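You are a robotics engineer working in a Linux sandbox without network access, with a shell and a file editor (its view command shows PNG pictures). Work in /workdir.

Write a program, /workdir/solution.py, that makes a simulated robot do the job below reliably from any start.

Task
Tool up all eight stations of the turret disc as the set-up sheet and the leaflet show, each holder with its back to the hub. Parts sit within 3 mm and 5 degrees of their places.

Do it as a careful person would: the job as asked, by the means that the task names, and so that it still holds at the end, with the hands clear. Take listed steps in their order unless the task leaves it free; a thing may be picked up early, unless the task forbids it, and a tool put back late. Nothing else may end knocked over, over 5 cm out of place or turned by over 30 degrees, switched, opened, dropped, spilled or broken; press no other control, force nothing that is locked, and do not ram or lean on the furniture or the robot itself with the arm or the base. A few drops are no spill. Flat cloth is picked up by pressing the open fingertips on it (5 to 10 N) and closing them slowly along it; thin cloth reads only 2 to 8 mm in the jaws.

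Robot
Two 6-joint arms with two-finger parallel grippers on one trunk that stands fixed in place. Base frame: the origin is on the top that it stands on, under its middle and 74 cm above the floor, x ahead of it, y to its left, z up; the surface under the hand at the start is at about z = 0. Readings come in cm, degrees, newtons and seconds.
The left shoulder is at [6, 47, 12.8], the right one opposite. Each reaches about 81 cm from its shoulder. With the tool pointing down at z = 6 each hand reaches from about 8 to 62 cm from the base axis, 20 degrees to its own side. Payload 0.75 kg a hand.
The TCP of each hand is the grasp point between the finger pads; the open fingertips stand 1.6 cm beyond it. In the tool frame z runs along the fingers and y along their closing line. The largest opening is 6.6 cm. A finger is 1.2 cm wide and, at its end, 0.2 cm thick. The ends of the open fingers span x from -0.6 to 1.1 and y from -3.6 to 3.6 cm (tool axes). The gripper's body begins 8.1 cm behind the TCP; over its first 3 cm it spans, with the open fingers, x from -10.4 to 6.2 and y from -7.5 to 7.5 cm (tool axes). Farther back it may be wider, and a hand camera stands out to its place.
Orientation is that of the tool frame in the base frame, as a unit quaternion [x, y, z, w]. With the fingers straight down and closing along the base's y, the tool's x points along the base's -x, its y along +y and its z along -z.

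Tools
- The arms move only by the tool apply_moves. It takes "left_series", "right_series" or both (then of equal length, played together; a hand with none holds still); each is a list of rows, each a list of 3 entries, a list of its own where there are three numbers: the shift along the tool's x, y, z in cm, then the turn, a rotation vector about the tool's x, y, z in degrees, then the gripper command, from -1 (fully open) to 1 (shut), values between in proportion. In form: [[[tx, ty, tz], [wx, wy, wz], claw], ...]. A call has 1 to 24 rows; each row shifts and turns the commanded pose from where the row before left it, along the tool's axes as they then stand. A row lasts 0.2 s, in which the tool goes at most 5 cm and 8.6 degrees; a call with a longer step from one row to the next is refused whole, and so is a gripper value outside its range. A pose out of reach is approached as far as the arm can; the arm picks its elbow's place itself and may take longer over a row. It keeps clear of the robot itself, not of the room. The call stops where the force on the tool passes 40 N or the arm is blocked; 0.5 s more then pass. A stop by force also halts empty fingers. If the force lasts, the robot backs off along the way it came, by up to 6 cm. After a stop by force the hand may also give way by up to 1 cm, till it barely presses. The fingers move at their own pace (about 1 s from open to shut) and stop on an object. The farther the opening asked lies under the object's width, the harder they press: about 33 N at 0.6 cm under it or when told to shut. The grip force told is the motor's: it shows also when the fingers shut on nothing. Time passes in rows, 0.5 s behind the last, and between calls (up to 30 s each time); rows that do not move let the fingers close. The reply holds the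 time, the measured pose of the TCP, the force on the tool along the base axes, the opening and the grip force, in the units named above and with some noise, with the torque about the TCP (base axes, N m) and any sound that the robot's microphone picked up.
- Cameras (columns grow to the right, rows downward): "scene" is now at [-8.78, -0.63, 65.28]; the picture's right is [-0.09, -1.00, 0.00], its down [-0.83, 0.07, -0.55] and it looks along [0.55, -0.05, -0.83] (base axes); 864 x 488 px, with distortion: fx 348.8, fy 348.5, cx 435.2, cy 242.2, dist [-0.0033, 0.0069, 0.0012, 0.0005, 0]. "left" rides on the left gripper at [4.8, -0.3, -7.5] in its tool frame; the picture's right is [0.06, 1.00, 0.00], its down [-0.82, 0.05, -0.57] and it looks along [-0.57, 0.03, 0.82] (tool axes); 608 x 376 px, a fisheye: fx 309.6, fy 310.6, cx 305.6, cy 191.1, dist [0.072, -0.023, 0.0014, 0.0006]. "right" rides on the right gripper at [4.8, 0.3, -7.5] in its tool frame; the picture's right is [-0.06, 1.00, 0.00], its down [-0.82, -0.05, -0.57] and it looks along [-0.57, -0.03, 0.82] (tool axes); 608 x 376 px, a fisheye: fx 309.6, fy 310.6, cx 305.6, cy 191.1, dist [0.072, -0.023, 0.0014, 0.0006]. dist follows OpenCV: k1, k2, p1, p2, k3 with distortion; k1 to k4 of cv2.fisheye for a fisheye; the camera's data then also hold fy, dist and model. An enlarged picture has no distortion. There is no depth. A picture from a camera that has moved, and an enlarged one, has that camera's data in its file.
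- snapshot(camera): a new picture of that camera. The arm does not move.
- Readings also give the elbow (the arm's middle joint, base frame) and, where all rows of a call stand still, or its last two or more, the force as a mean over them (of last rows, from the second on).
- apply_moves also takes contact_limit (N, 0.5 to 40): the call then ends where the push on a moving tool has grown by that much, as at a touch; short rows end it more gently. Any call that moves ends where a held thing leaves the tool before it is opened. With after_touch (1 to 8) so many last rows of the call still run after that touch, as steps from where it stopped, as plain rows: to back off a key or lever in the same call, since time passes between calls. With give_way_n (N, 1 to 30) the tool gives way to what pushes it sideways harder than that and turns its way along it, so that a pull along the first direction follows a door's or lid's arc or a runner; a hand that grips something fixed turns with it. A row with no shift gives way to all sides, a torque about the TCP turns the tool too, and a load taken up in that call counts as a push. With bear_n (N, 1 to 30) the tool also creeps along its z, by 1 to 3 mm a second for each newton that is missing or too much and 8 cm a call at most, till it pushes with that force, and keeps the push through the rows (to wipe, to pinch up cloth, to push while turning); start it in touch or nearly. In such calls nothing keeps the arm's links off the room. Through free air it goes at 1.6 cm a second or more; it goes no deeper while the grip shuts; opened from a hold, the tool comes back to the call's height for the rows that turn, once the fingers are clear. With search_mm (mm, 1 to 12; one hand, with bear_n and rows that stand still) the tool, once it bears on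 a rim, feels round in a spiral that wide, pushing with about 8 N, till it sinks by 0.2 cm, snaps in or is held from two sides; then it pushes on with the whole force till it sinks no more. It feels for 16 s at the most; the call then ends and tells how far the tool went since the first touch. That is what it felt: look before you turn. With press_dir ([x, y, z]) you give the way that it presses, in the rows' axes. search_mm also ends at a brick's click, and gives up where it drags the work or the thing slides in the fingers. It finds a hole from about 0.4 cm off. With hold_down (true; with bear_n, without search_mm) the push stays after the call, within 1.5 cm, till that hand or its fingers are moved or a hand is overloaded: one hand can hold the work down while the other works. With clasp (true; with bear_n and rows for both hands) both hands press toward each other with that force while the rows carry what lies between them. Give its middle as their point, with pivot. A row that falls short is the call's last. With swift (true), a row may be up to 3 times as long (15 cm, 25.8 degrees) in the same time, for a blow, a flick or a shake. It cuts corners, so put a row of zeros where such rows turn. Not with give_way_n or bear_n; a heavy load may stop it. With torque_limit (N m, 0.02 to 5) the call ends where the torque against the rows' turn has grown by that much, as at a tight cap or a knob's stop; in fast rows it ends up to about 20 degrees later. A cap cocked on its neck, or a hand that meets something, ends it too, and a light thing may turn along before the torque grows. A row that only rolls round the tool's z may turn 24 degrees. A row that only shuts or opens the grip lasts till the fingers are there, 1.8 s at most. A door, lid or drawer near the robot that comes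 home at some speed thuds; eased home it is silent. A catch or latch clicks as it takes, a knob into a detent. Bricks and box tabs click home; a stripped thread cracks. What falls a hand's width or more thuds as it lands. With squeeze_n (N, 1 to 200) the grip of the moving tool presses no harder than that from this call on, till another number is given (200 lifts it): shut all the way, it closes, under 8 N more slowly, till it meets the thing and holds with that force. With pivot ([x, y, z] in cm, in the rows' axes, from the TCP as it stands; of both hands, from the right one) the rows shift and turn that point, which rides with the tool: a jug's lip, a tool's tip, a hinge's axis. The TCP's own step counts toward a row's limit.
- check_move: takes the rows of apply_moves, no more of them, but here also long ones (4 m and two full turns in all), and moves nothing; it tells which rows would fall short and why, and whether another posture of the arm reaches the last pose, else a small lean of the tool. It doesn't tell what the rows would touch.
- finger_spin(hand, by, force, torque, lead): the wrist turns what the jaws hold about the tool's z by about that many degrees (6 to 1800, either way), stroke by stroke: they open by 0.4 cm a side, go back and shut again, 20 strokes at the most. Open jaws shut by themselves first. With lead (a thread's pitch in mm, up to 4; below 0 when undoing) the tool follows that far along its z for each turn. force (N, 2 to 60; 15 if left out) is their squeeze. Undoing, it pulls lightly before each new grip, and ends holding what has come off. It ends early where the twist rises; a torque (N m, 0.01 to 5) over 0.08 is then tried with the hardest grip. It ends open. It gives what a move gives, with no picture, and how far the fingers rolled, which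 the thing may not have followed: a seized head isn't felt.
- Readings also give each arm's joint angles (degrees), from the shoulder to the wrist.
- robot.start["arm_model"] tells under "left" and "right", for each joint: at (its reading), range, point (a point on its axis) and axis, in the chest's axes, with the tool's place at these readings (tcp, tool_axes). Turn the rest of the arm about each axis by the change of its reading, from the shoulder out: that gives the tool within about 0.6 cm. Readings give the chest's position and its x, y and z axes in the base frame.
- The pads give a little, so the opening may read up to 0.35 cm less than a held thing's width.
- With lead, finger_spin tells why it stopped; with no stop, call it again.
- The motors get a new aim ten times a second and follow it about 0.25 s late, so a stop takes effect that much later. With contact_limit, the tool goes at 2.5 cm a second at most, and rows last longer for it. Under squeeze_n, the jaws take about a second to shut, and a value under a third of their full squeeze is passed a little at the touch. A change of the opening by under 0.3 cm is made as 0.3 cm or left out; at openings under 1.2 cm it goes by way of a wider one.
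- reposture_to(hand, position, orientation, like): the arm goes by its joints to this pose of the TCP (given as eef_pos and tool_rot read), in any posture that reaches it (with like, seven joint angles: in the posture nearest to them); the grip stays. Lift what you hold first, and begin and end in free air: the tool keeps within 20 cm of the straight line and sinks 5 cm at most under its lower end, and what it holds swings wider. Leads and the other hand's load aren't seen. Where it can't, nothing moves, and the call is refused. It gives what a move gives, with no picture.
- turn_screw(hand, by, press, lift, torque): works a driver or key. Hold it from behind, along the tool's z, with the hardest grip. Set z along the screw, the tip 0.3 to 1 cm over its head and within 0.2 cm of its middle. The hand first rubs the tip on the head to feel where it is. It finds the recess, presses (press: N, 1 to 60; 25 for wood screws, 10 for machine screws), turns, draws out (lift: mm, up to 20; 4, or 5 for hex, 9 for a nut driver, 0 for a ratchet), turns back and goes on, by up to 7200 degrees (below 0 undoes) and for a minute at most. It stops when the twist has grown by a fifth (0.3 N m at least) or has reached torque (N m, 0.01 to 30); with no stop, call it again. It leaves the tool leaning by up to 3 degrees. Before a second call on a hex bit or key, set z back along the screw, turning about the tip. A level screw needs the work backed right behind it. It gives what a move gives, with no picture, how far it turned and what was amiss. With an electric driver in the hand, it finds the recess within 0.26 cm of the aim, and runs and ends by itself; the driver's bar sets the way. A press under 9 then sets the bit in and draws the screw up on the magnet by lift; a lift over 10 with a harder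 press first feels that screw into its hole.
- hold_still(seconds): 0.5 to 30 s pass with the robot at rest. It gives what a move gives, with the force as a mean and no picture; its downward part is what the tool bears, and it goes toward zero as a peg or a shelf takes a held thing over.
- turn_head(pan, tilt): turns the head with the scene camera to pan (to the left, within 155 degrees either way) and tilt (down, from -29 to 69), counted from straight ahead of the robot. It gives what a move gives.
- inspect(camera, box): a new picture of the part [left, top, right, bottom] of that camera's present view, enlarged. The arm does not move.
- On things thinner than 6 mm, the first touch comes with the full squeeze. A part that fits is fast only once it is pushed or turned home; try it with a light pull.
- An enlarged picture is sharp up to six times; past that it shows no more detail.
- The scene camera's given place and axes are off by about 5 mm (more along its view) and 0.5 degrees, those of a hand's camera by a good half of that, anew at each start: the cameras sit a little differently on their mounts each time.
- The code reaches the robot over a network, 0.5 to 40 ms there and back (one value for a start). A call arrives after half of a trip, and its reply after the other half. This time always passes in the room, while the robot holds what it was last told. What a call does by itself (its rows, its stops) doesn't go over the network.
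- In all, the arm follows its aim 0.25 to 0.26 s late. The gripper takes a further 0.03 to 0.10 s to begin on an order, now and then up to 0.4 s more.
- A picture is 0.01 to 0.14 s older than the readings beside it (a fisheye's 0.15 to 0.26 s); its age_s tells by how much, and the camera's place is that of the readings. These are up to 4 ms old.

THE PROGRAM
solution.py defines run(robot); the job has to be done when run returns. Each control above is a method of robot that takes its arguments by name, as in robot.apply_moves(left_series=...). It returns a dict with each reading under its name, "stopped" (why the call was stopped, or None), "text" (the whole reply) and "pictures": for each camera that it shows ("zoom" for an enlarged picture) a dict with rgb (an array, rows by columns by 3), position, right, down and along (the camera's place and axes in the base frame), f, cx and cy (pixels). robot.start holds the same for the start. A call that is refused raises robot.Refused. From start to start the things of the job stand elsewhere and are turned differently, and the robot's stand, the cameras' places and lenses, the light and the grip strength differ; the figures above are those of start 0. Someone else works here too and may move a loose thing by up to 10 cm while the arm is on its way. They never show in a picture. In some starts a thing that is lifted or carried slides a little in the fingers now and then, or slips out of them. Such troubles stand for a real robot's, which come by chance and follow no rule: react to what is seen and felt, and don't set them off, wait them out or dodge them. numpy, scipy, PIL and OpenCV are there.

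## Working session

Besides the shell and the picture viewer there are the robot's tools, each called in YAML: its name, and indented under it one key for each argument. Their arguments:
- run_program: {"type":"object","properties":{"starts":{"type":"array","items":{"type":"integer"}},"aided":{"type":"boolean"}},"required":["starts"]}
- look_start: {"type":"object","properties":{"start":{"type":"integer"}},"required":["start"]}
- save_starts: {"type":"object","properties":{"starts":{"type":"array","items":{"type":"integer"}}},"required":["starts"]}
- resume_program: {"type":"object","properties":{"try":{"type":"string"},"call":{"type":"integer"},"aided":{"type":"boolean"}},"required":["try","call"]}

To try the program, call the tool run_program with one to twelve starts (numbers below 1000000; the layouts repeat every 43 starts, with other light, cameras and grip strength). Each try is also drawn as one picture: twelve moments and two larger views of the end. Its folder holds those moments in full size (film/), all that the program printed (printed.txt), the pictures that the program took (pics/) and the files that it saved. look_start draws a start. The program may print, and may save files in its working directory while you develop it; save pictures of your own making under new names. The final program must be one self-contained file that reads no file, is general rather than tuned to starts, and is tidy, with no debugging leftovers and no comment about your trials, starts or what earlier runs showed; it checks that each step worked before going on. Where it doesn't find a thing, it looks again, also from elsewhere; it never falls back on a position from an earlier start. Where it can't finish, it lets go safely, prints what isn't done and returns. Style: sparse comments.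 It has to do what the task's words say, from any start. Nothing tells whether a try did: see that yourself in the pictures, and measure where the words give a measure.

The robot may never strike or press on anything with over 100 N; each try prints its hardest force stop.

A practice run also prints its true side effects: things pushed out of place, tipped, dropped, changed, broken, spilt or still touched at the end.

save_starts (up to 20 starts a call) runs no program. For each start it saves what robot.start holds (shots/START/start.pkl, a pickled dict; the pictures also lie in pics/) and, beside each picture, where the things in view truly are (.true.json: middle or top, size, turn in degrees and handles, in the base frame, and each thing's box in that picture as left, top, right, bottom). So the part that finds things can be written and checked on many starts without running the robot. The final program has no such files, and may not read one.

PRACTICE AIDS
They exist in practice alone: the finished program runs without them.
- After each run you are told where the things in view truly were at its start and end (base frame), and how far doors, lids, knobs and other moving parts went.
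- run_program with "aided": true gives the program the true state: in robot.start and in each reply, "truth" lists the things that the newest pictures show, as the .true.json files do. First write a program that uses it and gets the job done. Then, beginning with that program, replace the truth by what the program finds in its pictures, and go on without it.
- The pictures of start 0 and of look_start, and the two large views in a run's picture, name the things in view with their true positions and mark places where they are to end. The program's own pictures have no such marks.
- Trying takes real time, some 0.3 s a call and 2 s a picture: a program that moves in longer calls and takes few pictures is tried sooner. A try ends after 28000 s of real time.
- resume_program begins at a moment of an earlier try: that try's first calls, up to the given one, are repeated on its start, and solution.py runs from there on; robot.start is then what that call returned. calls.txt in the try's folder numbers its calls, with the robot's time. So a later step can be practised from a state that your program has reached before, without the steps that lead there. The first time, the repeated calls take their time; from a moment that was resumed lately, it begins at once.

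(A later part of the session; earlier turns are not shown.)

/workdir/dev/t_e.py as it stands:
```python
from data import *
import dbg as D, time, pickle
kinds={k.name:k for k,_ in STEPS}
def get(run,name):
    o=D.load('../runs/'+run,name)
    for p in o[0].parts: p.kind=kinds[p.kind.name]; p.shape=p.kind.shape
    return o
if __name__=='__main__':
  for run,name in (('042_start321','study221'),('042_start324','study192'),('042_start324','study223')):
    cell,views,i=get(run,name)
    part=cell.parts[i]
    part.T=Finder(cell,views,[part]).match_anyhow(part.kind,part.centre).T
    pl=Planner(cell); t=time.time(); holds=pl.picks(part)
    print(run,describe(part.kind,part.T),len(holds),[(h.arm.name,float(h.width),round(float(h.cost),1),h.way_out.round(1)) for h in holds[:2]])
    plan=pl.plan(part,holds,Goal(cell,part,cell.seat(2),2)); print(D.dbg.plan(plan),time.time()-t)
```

```bash
cd /workdir; cat build.py; cat src/h_job.py
```

```text
import glob,re,sys
src=''.join(open(f).read() for f in sorted(glob.glob('/workdir/src/*.py')))
if 'final' in sys.argv:
    out=[l for l in src.split('\n') if not re.match(r'\s*dbg[.(]',l)]
    open('/workdir/solution.py','w').write('\n'.join(out)); compile('\n'.join(out),'solution','exec')
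else:
    open('/workdir/dev/sol.py','w').write(src.replace('import itertools\n','import itertools; from dbg import dbg\n',1))
    if 'lib' not in sys.argv: open('/workdir/solution.py','w').write('''import os,sys,shutil; os.environ['OPENBLAS_NUM_THREADS']='1'; sys.path.insert(0,'/workdir/dev')
import sol
from dbg import dbg,Spy
def run(robot):
    shutil.copy(sol.__file__,'sol_used.py'); robot=Spy(robot); dbg.open(robot)
    import exp1
    try: (exp1 if os.getcwd().split('start')[-1] in %r else sol).run(robot)
    finally: dbg.close()
'''%[a for a in sys.argv if a.isdigit()])


# ---------------------------------------------------------------- handling the parts

HOLE_SEARCH = [(0, 0), (0, 0), (0.17, 0), (-0.17, 0), (0, 0.17), (0, -0.17), (0.33, 0), (-0.33, 0)]
GOOD_SCORE = 0.55


def slips(part, T, degrees):
    """Poses that a held part may have taken: turned about the closing line, and about its shank if held by that."""
    tool = T @ part.arm.grip
    spins = np.arange(-24, 25, 8) if part.kind.is_by_shank(part.arm.width) else [0]
    return [guess for spun in T @ pose(rz(rad(spins)))
            for guess in turned(spun, tool[:3, 3], tool[:3, 1], range(-degrees, degrees + 1, 4))]


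def misfit(T, place):
    """How far a part at T is from that place, in cm and in degrees."""
    off = untwist(inv(place) @ T)
    return norm(off[:3]), deg(norm(off[3:]))


class Hands:
    """Picks parts up, passes them on and puts them into holes, each time by a close look."""

    def __init__(self, cell):
        self.cell = cell

    def go(self, arm, T):
        q = arm.solve(T)
        if np.isnan(q[0]) or not self.cell.travel(arm, q):
            arm.failed.append(q)
            raise Trouble(f"the {arm.name} arm finds no way")

    def see_loose(self, view, part, T):
        """The pose of a part that should lie at about T; None if the view doesn't show it."""
        kind, centre = part.kind, move(T, part.shape.mid)
        for span, degrees in ((1.2, 8), (3, 32)):
            guesses = [guess for alike in kind.lookalikes
                       for guess in turned(T @ alike, centre, Z, range(-degrees, degrees + 1, 8))]
            fit = refit(view, kind.shape, T, guesses, grid(span, span, 0.15), [0.4, 0.4, 0.25, 0.04, 0.04, 0.1],
                        self.cell.scene([part]))
            if fit.score > GOOD_SCORE or kind.is_drill and fit.score > kind.least_score:
                break
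        worth = Finder(self.cell, [view], [part]).rated(kind, fit.T).worth
        dbg("  see loose", round(fit.score, 2), fit.count, round(worth, 1), dbg.delta(T, fit.T), dbg.true_near(centre))
        dbg.draw("loose", view, (kind.shape, fit.T))
        return fit.T if fit.score > kind.least_score and worth > 2 else None

    def see_offered(self, view, part, T):
        """The pose of a part that the other hand holds at about T; None if the view doesn't show it."""
        offsets = grid(1.5, 1.5, 0.15) @ view.T[:3, :3].T
        fit = refit(view, part.shape, T, slips(part, T, 8), offsets, [0.4] * 3 + [0.08] * 3, [])
        dbg("  see offered", round(fit.score, 2), fit.count, dbg.delta(T, fit.T), dbg.true_near(move(T, part.shape.mid)))
        dbg.draw("offered", view, (part.shape, fit.T))
        return fit.T if fit.score > part.kind.least_score else None

    def see_held(self, part):
        """Measures how the part sits in the fingers, where it can slide and turn. False if that stays in doubt."""
        arm, kind, tool = part.arm, part.kind, part.arm.tool()
        T = part.T = tool @ inv(arm.grip)
        if arm.gap < 0.6:
            arm.load = part.arm = None
            part.lose()
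            raise Trouble(f"the {kind.name} has slipped out of the {arm.name} hand")
        view = self.cell.look(arm, part.centre, part.shape.radius + 1.5)
        offsets = np.vstack([grid(1.2, 1.2, 0.15) + y * Z for y in (-0.2, 0, 0.2)]) @ tool[:3, [0, 2, 1]].T
        arm.in_doubt = True
        overturned = [T @ alike for alike in kind.lookalikes if alike[2, 2] < 0]
        tilt, rounds = 0.12, [slips(part, T, 32), slips(part, T, 128) + overturned]
        if kind.is_drill:  # its tilt hardly shows from its own hand, so it counts as unchanged
            tilt, rounds = 0.015, [[T]]
        spread = [0.3, 0.1, 0.3, 0.04, tilt, 0.04]
        for guesses in rounds:
            fit = refit(view, kind.shape, T, guesses, offsets, spread, self.cell.scene(), tool)
            dbg("  see held", round(fit.score, 2), fit.count, dbg.delta(inv(tool) @ T, inv(tool) @ fit.T), round(deg(np.arccos(fit.T[2, 2])), 1), dbg.true_near(move(fit.T, part.shape.mid)))
            if_still, if_moved = (0.35, 0.3 + 1.5 / (fit.count + 1) ** 0.5) if kind.is_drill else (0.42, 0.53)
            if fit.score > (if_still if apart(kind.shape, fit.T, T) < 0.7 else if_moved):
                part.T, arm.in_doubt = fit.T, False
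                if fit.score > GOOD_SCORE:
                    break
        dbg.draw("held", view, (part.shape, fit.T))
        arm.grip = inv(part.T) @ tool
        return not arm.in_doubt

    def see_place(self, view, goal, place, part):
        """The place as this view shows it, which takes out what is left of the arm's errors there."""
        things, frame = [t for t in self.cell.scene() if isinstance(t, Part)] + [part], shift(place[:3, 3])
        fixture = min((self.cell.fixed[name] for name in FIXTURES), key=lambda t: norm((t.T - place)[:2, 3]))
        fit = refit(view, fixture.shape, fixture.T, [fixture.T], grid(0.6, 0.6, 0.15), [0.25] * 3 + [0.012] * 3,
                    things, frame)
        seen = fit.T @ inv(fixture.T) if fit.score > 0.25 else pose()
        dbg("  see place", round(fit.score, 2), fit.count, dbg.delta(place, seen @ place))
        dbg.draw("place", view, (fixture.shape, fit.T), (part.shape, part.T))
        for host in self.cell.stacks.get(goal.station, []):
            if host is not part:
                fit = Fit([view], host.shape, seen @ host.T, [0.1, 0.1, 0.08, 0.008, 0.008, 0.04],
                          [t for t in things if t is not host], frame, (9, 6, 4, 3))
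                dbg("  see host", round(fit.score, 2), fit.count, dbg.delta(seen @ place, fit.T @ inv(host.T) @ place))
                dbg.draw("host", view, (host.shape, fit.T), (part.shape, part.T))
                if fit.score > 0.25:
                    seen = shift(move(fit.T @ inv(host.T), place[:3, 3]) - move(seen, place[:3, 3])) @ seen
        return seen @ place

    def take(self, part, hold):
        """Closes the hold's hand on the part. False where it lies so differently that the plan is void."""
        arm, giver = hold.arm, part.arm
        grip = hold.grip @ hold.skew
        planned = hold.T @ grip
        self.go(arm, planned @ part.kind.backed(grip))
        arm.jaws(hold.opening)
        view = self.cell.look(arm, move(hold.T, part.shape.mid), part.shape.radius + 1.5)
        T = (self.see_offered if giver else self.see_loose)(view, part, hold.T)
        if not giver:
            if T is None:
                part.lose()
                raise Trouble(f"the {part.kind.name} is not where it was")
            part.T = T
            if np.greater(misfit(T @ grip, planned), (1, 9)).any():
                return False
        arm.failed.append(arm.solve(planned))
        if T is None or np.greater(misfit(T @ grip, planned), (1.8, 10)).any():
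            return False
        tool = T @ grip
        q = arm.solve(tool)
        if np.isnan(q[0]) or not arm.allowed([q]):
            return False
        arm.glide(tool, -tool[:3, 2], (*np.arange(part.kind.stroke(grip) - 0.9, 3.2, -1.6), 2.6, 1.4, 0.5, 0))
        d = untwist(inv(tool) @ arm.tool())
        arm.jaws(0)
        dbg("  grip", round(hold.width, 2), arm.gap, d[:3], deg(d[3:]), dbg.delta(tool, arm.tool()), arm.force)
        if not -0.55 < arm.gap - hold.width < 0.45:
            self.let_go(arm, hold.opening, part.kind.stroke(grip))
            if not giver:
                part.lose()
            raise Trouble(f"the {arm.name} hand missed the {part.kind.name}")
        arm.load, arm.grip, arm.width = part, hold.grip @ twist(d * [1, 0, 1, 0, 1, 0]), arm.gap
        part.arm, part.losses = arm, 0
        arm.failed.pop()
        return True

    def let_go(self, arm, opening, stroke=None):
        stroke, arm.load = stroke or arm.load.kind.stroke(arm.grip), None
        arm.relax()
        arm.jaws(opening)
        T = arm.tool()
        for back in (1.5, stroke):
            arm.line(T @ shift(-back * Z), speed=1.5, free=back == stroke)
        arm.sync()

    def pick(self, part, hold):
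        arm, way_out = hold.arm, hold.way_out
        self.cell.park(self.cell.other(arm))
        if self.take(part, hold):
            start = arm.tool()
            if part.T[2, 2] > 0.9 and way_out[2] > 0.99 * LIFT:
                arm.slide(shift(part.kind.depth * Z) @ start, Z, part.T[:3, 3])
            arm.line(shift(way_out) @ start, free=False)
            self.see_held(part)

    def pass_on(self, part, meeting):
        giver, taker = part.arm, meeting.hold.arm
        self.cell.park(taker)
        self.go(giver, giver.tool(meeting.q))
        giver.line(giver.tool(meeting.q))
        giver.relax()
        as_planned = self.see_held(part) and np.less(misfit(part.T, meeting.hold.T), (1, 10)).all()
        if as_planned and self.take(part, meeting.hold._replace(T=part.T)):
            taker.relax()
            self.let_go(giver, giver.width + NARROW)
            self.cell.park(giver)
            self.see_held(part)

    def put(self, part, goal):
        """Puts the part into the best of the goal's places, unless it has shifted too far in the fingers.

        False if it does not go in.
        """
        arm, depth, sunk = part.arm, part.kind.depth, 0
        self.cell.park(self.cell.other(arm))
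        place = goal.best_for(arm)[1]
        # From the shoulder's side: stretched out and loaded, that joint can sink but hardly rise.
        away = Z + 0.35 * unit((arm.shoulder - place[:3, 3]) * [1, 1, 0])
        self.go(arm, shift(depth * Z + HOVER * away) @ place @ arm.grip)
        for aside in HOLE_SEARCH:
            grip = arm.grip
            if not self.see_held(part) or goal.as_held(arm, place[None])[0] == np.inf:
                return True
            view = self.cell.look(arm, place[:3, 3] + 2 * Z, 9)
            seen = self.see_place(view, goal, place, part)
            across = unit(view.T[:3, 0] * [1, 1, 0])
            seen = shift(aside[0] * np.cross(Z, across) + aside[1] * across) @ seen
            seated, tip = seen @ arm.grip, move(inv(arm.grip), -depth * Z)
            for steps in ((1, 0.65, 0.3, 0), (0.6, 0.3, 0), (0.6, 0.3, 0)):
                if norm(arm.glide(shift((depth + 0.2) * Z) @ seated, away, steps, tip)[:2]) < 0.09:
                    break
            if misfit(arm.grip, grip)[1] > 4:  # it has turned in the fingers, and may still be turning
                continue
            left = arm.slide(shift(-0.2 * Z) @ seated, -Z, seen[:3, 3]) - 0.2
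            dbg("  push", aside, round(left, 2))
            sunk, measured = sunk + (left < 0.5), self.see_held(part)
            if left < 0.5 and (self.is_in_hole(part, goal, place) if measured else sunk > 1):
                break
            if arm.slide(shift((depth + 0.3) * Z) @ seen @ arm.grip, Z, seen[:3, 3]) > 0.9:
                arm.failed.append(arm.q)  # wedged: let go, it may still drop in
                break
            arm.line(shift(depth * Z + HOVER * away) @ seen @ arm.grip, free=False)
        else:
            arm.failed.append(arm.solve(place @ arm.grip))
            return False
        part.arm, part.T = None, place
        self.let_go(arm, arm.width + NARROW)
        self.check_seat(arm, part, goal, place)
        return True

    def is_in_hole(self, part, goal, place):
        """Whether the held part went down its hole with the hand, and did not just give way in the fingers."""
        view = self.cell.look(part.arm, place[:3, 3] + 2 * Z, 9)
        off, tilt = misfit(part.T, self.see_place(view, goal, place, part))
        dbg("  in hole", round(off, 2), round(tilt, 1))
        return off < 0.7 and tilt < 9

    def check_seat(self, arm, part, goal, place):
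        """Makes sure that the part, let go, sits at its place; only then it counts as seated."""
        views = []
        for _ in range(3):
            view = self.cell.look_closely(arm, part, views) if views else self.cell.look(arm, place[:3, 3] + 2 * Z, 9)
            views.append(view)
            seen = self.see_place(view, goal, place, part)
            fit = refit(view, part.shape, seen, [seen], np.outer(np.arange(0, 3, 0.1), Z),
                        [0.06, 0.06, 0.3, 0.015, 0.015, 0.1], self.cell.scene([part]), seen)
            dbg("  seat", round(fit.score, 2), fit.count, dbg.delta(seen, fit.T), dbg.true_near(part.centre))
            dbg.draw("seat", view, (part.shape, fit.T))
            if fit.score > part.kind.least_score and np.less(misfit(fit.T, seen), (0.27, 4.5)).all():
                part.T = place
                if goal.station:
                    part.station = goal.station
                    self.cell.stacks[goal.station].append(part)
                return
        part.T = place @ inv(seen) @ fit.T
        if fit.score < part.kind.least_score:
            part.lose()
        raise Trouble(f"the {part.kind.name} does not sit in its place")

    def lay_down(self, part, spot, over):
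        """Lowers the part from over the spot until it bears on the table, and lets it go; it has to be found anew."""
        arm = part.arm
        for _ in range(20):
            left = (arm.tool() - spot)[2, 3]
            arm.line(shift(max(left - 1, 0) * Z) @ spot, free=False)
            if (arm.tool() - spot)[2, 3] > left - 0.4:
                break
        part.arm, part.T = None, arm.tool() @ inv(arm.grip)
        part.lose()
        self.let_go(arm, arm.width + WIDE, max(APPROACH, (over - arm.tool())[2, 3]))


# ---------------------------------------------------------------- the job

class Job:
    def __init__(self, robot):
        self.cell = Cell(robot)
        self.planner, self.hands = Planner(self.cell), Hands(self.cell)

    def find(self, views, centre, spans):
        """Returns those of the lost parts that the views show."""
        lost = [part for part in self.cell.parts if part.T is None]
        for match in Finder(self.cell, views).parts([part.kind for part in lost], centre, spans):
            part = min((p for p in lost if p.kind is match.kind and p.T is None),
                       key=lambda p: norm(p.last_seen - match.T[:3, 3]))
            part.T = match.T
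            dbg("found", match.kind.name, round(match.worth), dbg.describe(match.kind, match.T))
        dbg.dump("setup" if len(lost) == 13 else f"find{dbg.pics}", self.cell, views)
        return [part for part in lost if part.T is not None]

    def study(self, part):
        """Settles from close views how a part lies that may have fallen."""
        cell, views = self.cell, []
        for arm in cell.arms:
            if cell.fixed[arm.name + " stand"].distance([part.centre], 10)[0] < part.shape.radius + 1:
                cell.find_stand_anew(arm)
        arm = min(cell.arms, key=lambda arm: norm(arm.shoulder - part.centre))
        cell.ready_to_look(arm)
        with contextlib.suppress(Trouble):
            for _ in range(3):
                views.append(cell.look_closely(arm, part, views))
        dbg.dump(f"study{dbg.pics}", cell, views, cell.parts.index(part))
        if len(views) > 1:
            match = Finder(cell, views, [part]).match_anyhow(part.kind, part.centre)
            dbg("studied", part.kind.name, len(views), round(match.worth), dbg.describe(part.kind, match.T), dbg.true_near(part.centre))
            part.T = match.T if match.worth > SURE / 2 else None

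    def search(self, centre, spans):
        """Takes new views of that part of the table and looks for the lost parts in them."""
        cell, views = self.cell, []
        spots = cell.table_spots()
        spots = spots[(np.abs(spots - centre)[:, :2] <= spans).all(1)]
        cell.unknown = [Thing(block(-spans[0], spans[0], -spans[1], spans[1], 0, 8), shift(centre * [1, 1, 0]))]
        try:
            for arm in cell.arms:
                own = spots[:, 1] * arm.side >= 0
                if own.sum() > len(spots) / 4:
                    cell.ready_to_look(arm)
                    cell.survey(arm, spots[own] if own.mean() < 0.75 else spots, views)
        finally:
            cell.unknown = []
        for part in self.find(views, centre, spans) if views else []:
            if not (part.kind.is_drill and part.T[2, 2] > 0.99):
                self.study(part)

    def find_lost(self, kind):
        """Looks for lost parts where they were last seen; then all over the table, if one of that kind is missing."""
        for part in self.cell.parts:
            if part.T is None and part.last_seen.any():
                self.search(part.last_seen, (14, 14))
                part.last_seen = np.zeros(3)
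        if any(part.T is None and part.kind is kind for part in self.cell.parts):
            for arm in self.cell.arms:
                self.cell.find_stand_anew(arm)
            self.search(*self.cell.table_area())

    def lacking(self, kind, numbers):
        return [number for number in numbers if not any(part.kind is kind for part in self.cell.stacks[number])]

    def next_step(self):
        """The kind of part that is due, and the stations that still lack one."""
        steps = [(kind, self.lacking(kind, numbers)) for kind, numbers in STEPS]
        return next((step for step in steps if step[1]), None)

    def set_aside(self, part, unless_seen=False):
        """Lays the held part on the bare table, unless a look there settles how it sits in the fingers."""
        spot, over = self.planner.bare_spot(part.arm)
        self.hands.go(part.arm, over)
        if not (unless_seen and self.hands.see_held(part)):
            self.hands.lay_down(part, spot, over)
            raise Trouble(f"the {part.kind.name} had to be laid down")

    def bring(self, part, goal):
        """Plans anew after each pick and each pass, until the part is in one of the goal's places."""
        for turn_number in range(10):
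            if part.arm and part.arm.in_doubt:
                self.set_aside(part, unless_seen=True)
            holds = self.planner.picks(part)
            plan = self.planner.plan(part, holds, goal)
            dbg("PLAN", part.kind.name, goal.station, dbg.describe(part.kind, part.T), dbg.plan(plan))
            if not holds:
                part.lose()
                raise Trouble(f"no hand can take the {part.kind.name} where it lies")
            if not part.arm:
                self.hands.pick(part, plan.first or holds[0])
            elif plan.first is None or turn_number == 9:
                self.set_aside(part)
            elif plan.meeting:
                self.hands.pass_on(part, plan.meeting)
            elif not self.hands.put(part, plan.goal):
                self.set_aside(part)
            elif plan.goal is goal and not part.arm:
                return
        raise Trouble(f"the {part.kind.name} did not get to its place")

    def deliver(self, kind, numbers):
        parts = [part for part in self.cell.parts if part.kind is kind and not part.station and part.T is not None]
        if not parts:
            raise Trouble(f"no {kind.name} was found")
        part, number = self.planner.choose(parts, {number: self.cell.seat(number) for number in numbers})
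        self.bring(part, Goal(self.cell, part, self.cell.seat(number), number))

    def stow_hemmed_in(self):
        """Puts parts that lie too near the disc into the racks while the hands can still get at them."""
        for part in self.cell.parts:
            if part.T is not None and not part.station and not part.stowed and self.planner.hemmed_in(part):
                part.stowed = True
                self.bring(part, self.planner.parking(part))

    def recover(self):
        """Takes stock after a trouble, and gets the hands into free air."""
        for arm in sorted(self.cell.arms, key=lambda arm: bool(arm.load and arm.load.arm is arm)):
            with contextlib.suppress(*SETBACKS):
                arm.relax()
                if arm.load and arm.load.arm is not arm:
                    self.hands.let_go(arm, arm.width + NARROW)
                elif arm.load:
                    arm.jaws(0)
                    arm.width = arm.gap
                    self.hands.see_held(arm.load)
            with contextlib.suppress(*SETBACKS):
                self.cell.back_off(arm)

    def attempt(self, action, times):
        """Repeats the action after a trouble, so many times at the most."""
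        for _ in range(times):
            try:
                action()
                return True
            except SETBACKS as trouble:
                dbg("TROUBLE", trouble, "" if isinstance(trouble, Trouble) else __import__("traceback").format_exc())
                print(f"Setback: {trouble}.")
                self.recover()
        return False

    def set_up(self):
        self.find(self.cell.set_up(), *self.cell.table_area())

    def step(self):
        kind, numbers = self.next_step()
        for part in self.cell.parts:
            if part.arm and part.kind is not kind:
                self.bring(part, self.planner.parking(part))
        if not any(part.arm for part in self.cell.parts):
            self.find_lost(kind)
            self.stow_hemmed_in()
        self.deliver(kind, numbers)

    def clear_hands(self):
        for arm in self.cell.arms:
            if arm.load:
                self.set_aside(arm.load)
        for arm in self.cell.arms:
            self.cell.park(arm)

    def run(self):
        going = self.attempt(self.set_up, 3)
        while going and self.next_step():
            going = self.attempt(self.step, 12)
        self.attempt(self.clear_hands, 3)
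        for kind, numbers in STEPS:
            for number in self.lacking(kind, numbers):
                print(f"Not done: the {kind.name} of station {number}.")
        print("All eight stations are tooled up." if going else "The job is not finished.")
```

```bash
cd /workdir; cp tmp/final_037.py solution.py; cat src/f_finder.py; python3 build.py lib; ls dev
```

```text
# ---------------------------------------------------------------- finding the parts

SURE = 7.0  # the least worth of a match that is believed
Match = collections.namedtuple("Match", "worth kind T")


class Finder:
    """Finds parts in a set of views, by their colours and their edges."""

    def __init__(self, cell, views, but=()):
        self.cell, self.views, self.things = cell, views, cell.scene(but)
        self.racks = [cell.fixed["holder rack"], cell.fixed["tool rack"]]

    def votes(self, view, P, hue):
        """1 where the view shows that hue, -1 where it shows bare table or rack, 0 where it can't tell."""
        votes = np.zeros(len(P))
        seen = view.visible(P, self.things)
        hues, eye = view.sample(view.hues, P[seen]), view.T[:3, 3]
        behind = eye + (P[seen] - eye) * (eye[2] - 0.1) / np.maximum(eye[2] - P[seen, 2:], 0.1)
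        alike = [t for t in self.things
                 if t not in self.racks and hue == (t.kind.hue if isinstance(t, Part) else STEEL)]
        plain = view.visible(behind, alike) & self.cell.on_table(behind) if len(behind) else True
        votes[seen] = 1.0 * ((hues == hue) & plain) - (hues <= BLUE)
        return votes

    def blobs(self, hue, centre, spans, most):
        """The places where the views agree on something of that hue."""
        P = grid(*spans, 0.7) + centre * [1, 1, 0]
        shape = [len(np.unique(P[:, axis])) for axis in (0, 1)]
        levels = []
        for z in (0.7, 1.7, 3.3, 5, 8.3, 12):
            votes = np.array([self.votes(view, P + z * Z, hue) for view in self.views])
            total = (votes > 0).sum(0) ** 0.5 - (votes < 0).sum(0)
            levels.append(cv2.blur(total.clip(0).reshape(shape), (3, 3)).ravel())
        strength, found = np.max(levels, 0) + 0.2 * np.sum(levels, 0), []
        while len(found) < most and strength.max() > 0.6:
            found.append(P[strength.argmax()])
            strength[norm(P - found[-1], axis=1) < 3.2] = 0
        return found

    def possible(self, kind, T):
        """Whether the part stays out of the table and the other parts, and but for its shank out of the fixtures."""
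        P = move(T, kind.shape.skin)
        body = P[kind.shape.skin[:, 2] > 0.8] if T[2, 2] > 0.9 else P
        core = 0.3 * body.mean(0) + 0.7 * body
        return P[:, 2].min() > -0.8 and all(
            thing.distance([body.mean(0)])[0] > 0 if isinstance(thing, Part) else thing.distance(core).min() > -0.9
            for thing in self.things)

    def judge(self, kind, place):
        """The best views of the place, the things near it, and a function that fits and rates a part there."""
        P = grid(2, 2, 1) + place
        clear = np.array([view.visible(P, self.things).mean() / norm(view.T[:3, 3] - place) for view in self.views])
        views = [self.views[i] for i in np.argsort(-clear)[:3] if clear[i] > 0.3 * clear.max()]
        near = [t for t in self.things if t.distance([place], 30)[0] < 25]
        patches = []
        for view in views:
            eye = view.T[:3, 3]
            ray = unit(place - eye)
            across = unit(np.cross(ray, view.T[:3, 1]))
            P = place + grid(6, 6, 0.3) @ [across, np.cross(ray, across), ray]
            votes = self.votes(view, P, kind.hue)
            votes = np.maximum(2 * votes, 0.5 * votes) if kind.is_drill else votes  # drills are thin, and they mirror
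            patches.append((eye, eye + 2 * (P[votes != 0] - eye), votes[votes != 0] * 0.09))

        def rate(T, spread):
            fit = Fit(views, kind.shape, T, spread, near, reaches=(7, 5, 3))
            back = inv(fit.T)
            area = sum(votes @ kind.shape.hides(move(back, eye), move(back, P)) for eye, P, votes in patches)
            worth = (0.5 * area + fit.worth) / max(1, len(views)) ** 0.5
            return Match(worth if self.possible(kind, fit.T) else 0, kind, fit.T)

        return views, near, rate

    def lying(self, place, rests):
        tops = {self.cell.top_at(place + step) for step in grid(2, 2, 2)}
        return [shift(place * [1, 1, 0] + z * Z) @ T for z in tops for T in rests]

    def match(self, kind, place):
        """The likeliest pose of such a part near the place."""
        views, near, rate = self.judge(kind, place * [1, 1, 0] + (self.cell.top_at(place) + 3) * Z)
        if not views:
            return Match(0, kind, None)
        starts = search(views, kind.shape, self.lying(place, kind.rests), grid(2.4, 2.4, 0.3), near)[:10]
        holes = [hole for hole in self.cell.holes(kind) + self.cell.open_seats() if norm((hole - place)[:2]) < 4]
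        poses = [pose(rz(rad(yaw)), hole) for hole in holes for yaw in range(0, 360, 360 if kind.is_round else 10)]
        starts += search(views, kind.shape, poses, grid(0.3, 0.3, 0.3), near)[:4]
        level = best_match(rate(T, [0.4, 0.4, 0.15, 0.03, 0.03, 0.15]) for _, T in starts)
        about = shift(move(level.T, kind.balance))
        poses = [about @ twist([0, 0, z, *rad(tilt) * rz(rad(way))[:, 0]]) @ inv(about) @ level.T
                 for z in (-0.4, 0.3, 1) for tilt in (8, 20) for way in range(0, 360, 45)]
        starts = [T for _, T in search(views, kind.shape, poses, grid(1.2, 1.2, 0.3), near)[:3]] + [level.T]
        leaning = best_match(rate(T, [0.4] * 3 + [0.15] * 3) for T in starts)
        leaning = best_match([leaning] + [rate(leaning.T @ alike, [0.4] * 3 + [0.15] * 3)
                                          for alike in kind.lookalikes[1:]])
        best = leaning if 0.9 * leaning.worth > level.worth else level
        dbg("    match", kind.name, place[:2], len(views), round(best.worth, 1), dbg.describe(kind, best.T))
        return best

    def match_anyhow(self, kind, place):
        """Like match, but the part may be propped up at any angle."""
        plain = self.match(kind, place)
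        views, near, rate = self.judge(kind, place)
        attitudes = Rotation.from_quat(self.cell.rng.normal(size=(1200 if kind.is_round else 4000, 4))).as_matrix()
        poses = self.lying(place, [kind.set_down(R) for R in attitudes])
        starts = search(views, kind.shape, poses, grid(2.4, 2.4, 0.3), near)[:20]
        propped = best_match(rate(T, [0.4] * 3 + [0.15] * 3) for _, T in starts)
        propped = best_match(rate(propped.T @ alike, [0.4] * 3 + [0.15] * 3) for alike in kind.lookalikes)
        dbg("    anyhow", kind.name, round(propped.worth, 1), dbg.describe(kind, propped.T))
        return propped if 0.9 * propped.worth > plain.worth else plain

    def rated(self, kind, T):
        place = move(T, kind.shape.mid)
        place[2] = max(place[2], self.cell.top_at(place) + 1)
        return self.judge(kind, place)[2](T, [0.2, 0.2, 0.1, 0.02, 0.02, 0.03])

    def accept(self, matches, wanted, least):
        """Takes the best of the matches for the wanted kinds; what one explains can't bear out another."""
        found = []
        while matches and best_match(matches).worth > least:
            best = best_match(matches)
            found.append(best)
            wanted.remove(best.kind)
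            self.things.append(Part(best.kind, best.T))
            rest = [match for match in matches if match.worth > min(least, SURE) and match.kind in wanted
                    and self.things[-1].distance(move(match.T, [match.kind.balance]))[0] > 0.3
                    and clearance(match.kind.shape, match.T[None], best.kind.shape, best.T)[0] > -0.4]
            matches[:] = [self.rated(match.kind, match.T) if norm((match.T - best.T)[:3, 3]) < 11 else match
                          for match in rest]
        return found

    def parts(self, kinds, centre, spans):
        """Up to one match for each entry of kinds."""
        wanted = list(kinds)
        racked = [(kind, hole) for kind in kinds if kind.is_drill
                  for hole in self.cell.holes(kind) if (np.abs(hole - centre)[:2] < spans).all()]
        found = self.accept([self.rated(kind, shift(hole)) for kind, hole in racked], wanted, 2.5)
        matches = [self.match(kind, hole) for kind, hole in racked if kind in wanted]
        for hue in (STEEL, RED, BRASS):
            alike = [kind for kind in wanted if kind.hue == hue]
            for place in self.blobs(hue, centre, spans, 2 * len(alike) + 10) if alike else []:
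                matches += [self.match(kind, place) for kind in dict.fromkeys(alike)]
        found += self.accept(matches, wanted, 2 * SURE)
        # On the disc steel doesn't show by its hue, so all places there are tried; its many edges call for more worth.
        disc = self.cell.fixed["disc"].T
        places = self.cell.open_seats() + [p for p in move(disc, grid(9, 9, 4.5)) if norm(p - disc[:3, 3]) < 11]
        on_disc = [self.match(kind, place) for kind in dict.fromkeys(wanted) for place in places
                   if (np.abs(place - centre)[:2] < spans).all()]
        matches += [match for match in on_disc if match.worth > 1.5 * SURE]
        return found + self.accept(matches, wanted, SURE)


def best_match(matches):
    return max(matches, key=lambda match: match.worth)
__pycache__
armerr.py
ba.py
basic.py
calfit.py
data.py
dbg.py
exp1.py
geo_fix.py
geo_fix2.py
geo_parts.py
kin.py
replay.py
show.py
sol.py
stands.py
t_b.py
t_bore.py
t_cap.py
t_cap2.py
t_cap3.py
t_cap4.py
t_col.py
t_col2.py
t_d.py
t_det.py
t_dr.py
t_dr2.py
t_dr3.py
t_dr4.py
t_dr5.py
t_dr6.py
t_e.py
t_f.py
t_f2.py
t_f3.py
t_fl.py
t_fol.py
t_glob.py
t_held.py
t_k.py
t_k2.py
t_k3.py
t_k4.py
t_o.py
t_o2.py
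t_plan.py
t_prof.py
t_reg.py
t_s.py
t_sat.py
t_sat2.py
t_seat.py
t_self.py
t_st2.py
t_stand.py
t_way.py
t_why.py
t_why2.py
t_why3.py
t_wide.py
t_x.py
vis.py
```

```bash
cd /workdir/dev; cat t_reg.py; cat t_f3.py; nproc
```

```text
import os; os.environ['OPENBLAS_NUM_THREADS']='1'
from t_e import *
cv2.setNumThreads(1)
OFF={'black':[2,0,0.15],'silver':[.4,0,.37],'red':[0,0,-.5],'brass':[0,0,-.65]}
NAME={GOLD_DRILL:'gold',REAMER:'long',BLACK_DRILL:'thick'}
def compare(found,views,n):
    tr=[t for v in views for t in (v.truth or [])] or truth(n%43); out=[]
    for kind,T in found:
        k=NAME.get(kind,kind.name.split()[0])
        if T is None: out.append(k+' missing'); continue
        c=move(T,OFF.get(k,kind.shape.mid)); cand=[t for t in tr if t['name'].startswith(k) and 'drill' not in t['name'][:12*(k=='black')]]
        if not cand: continue
        t=min(cand,key=lambda t:norm(c-t['centre'])); dt=deg(np.arccos(T[2,2].clip(-1,1)))-t['tilt']
        if norm(c-t['centre'])>1.3 or abs(dt)>8: out.append(f"{k} off {(c-t['centre']).round(1)} dt{dt:.0f} t{t['tilt']}")
    return out
if __name__=='__main__':
    dbg.quiet=True
    runs=[r.split('/')[2] for r in sorted(glob.glob('../runs/0[34]*_start*/setup.pkl')) if r.split('/')[2][:3]>=sys.argv[2]]
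    if sys.argv[1]=='old':
        bad=0
        for r in runs:
            class U(pickle.Unpickler):
                def persistent_load(self,i): return None
            cell,views=U(open(f'../runs/{r}/setup.pkl','rb')).load()
            o=compare([(kinds[p.kind.name],p.T) for p in cell.parts],views,num(r)); bad+=bool(o)
            if o: print(r,o)
        print(len(runs),bad)
    else:
        for r in (sys.argv[4:] or runs)[int(sys.argv[3])::2]:
            cell,views=get(r,'setup'); t=time.time()
            for p in cell.parts: p.T=None
            ms=Finder(cell,views).parts([p.kind for p in cell.parts],*cell.table_area())
            print(r,len(ms),round(time.time()-t),compare([(m.kind,m.T) for m in ms],views,num(r)),flush=True)
from t_reg import *
dbg.quiet=True
mode=sys.argv[1]
for spec in sys.argv[2:]:
    run,name=spec.split(':')
    if mode=='false':
        cell,views=get(run,name); F=Finder(cell,views); disc=cell.fixed['disc'].T
        places=cell.open_seats()+[p for p in move(disc,grid(9,9,4.5)) if norm(p-disc[:3,3])<11]
        out=[]
        for kind,_ in STEPS:
            t=time.time(); m=best_match([F.match(kind,p) for p in places]); out.append(f'{kind.name} {m.worth:.1f} {move(m.T,kind.shape.mid).round()} {time.time()-t:.0f}s')
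        print(spec,len(views),out,flush=True)
    else:
        for n in (1,2,3,5,8):
            cell,views=get(run,name)
            if not cell.stacks[n]: continue
            part=cell.stacks[n].pop(); T=part.T; part.T=part.station=None; t=time.time()
            ms=Finder(cell,views).parts([part.kind],T[:3,3],(14,14))
            print(spec,n,part.kind.name,[(round(m.worth,1),np.round(misfit(m.T,T),1),round(deg(np.arccos(m.T[2,2])))) for m in ms],round(time.time()-t),flush=True)
2
```

```bash
cd /workdir/dev; (timeout 560 python3 t_reg.py new 0 0 042_start317 x 038_start211 x 037_start205 x 038_start215 > ../tmp/r1.txt 2>&1 &) ; timeout 560 python3 t_f3.py true 042_start321:find287 2>&1 | tail; sleep 1; cat ../tmp/r1.txt
```

```text
042_start321:find287 1 black holder [(np.float64(25.3), array([0.1, 0.6]), 1)] 49
042_start321:find287 2 brass sleeve [(np.float64(15.1), array([ 0.1, 29.7]), 1)] 2
042_start321:find287 3 red stopper [(np.float64(19.9), array([  0.2, 105.4]), 0)] 4
042_start321:find287 5 silver holder [(np.float64(21.9), array([0.1, 0.4]), 0)] 110
042_start321:find287 8 brass sleeve [(np.float64(14.6), array([ 0. , 75.4]), 0)] 2
```

```bash
sleep 240; cat /workdir/tmp/r1.txt
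```

```text
042_start317 13 179 ['black off [-0.5  0.  -0.2] dt9 t159']
038_start211 13 96 []
Traceback (most recent call last):
  File "/workdir/dev/t_reg.py", line 30, in <module>
    cell,views=get(r,'setup'); t=time.time()
               ~~~^^^^^^^^^^^
  File "/workdir/dev/t_e.py", line 5, in get
    o=D.load('../runs/'+run,name)
  File "/workdir/dev/dbg.py", line 79, in load
    obj=U(open(f'{run}/{name}.pkl','rb')).load(); files=sorted(glob.glob(f"{run}/pics/*zoom.png"),key=lambda f:int(f.split("/")[-1].split("_")[0]))
          ~~~~^^^^^^^^^^^^^^^^^^^^^^^^^^
FileNotFoundError: [Errno 2] No such file or directory: '../runs/037_start205/setup.pkl'
```

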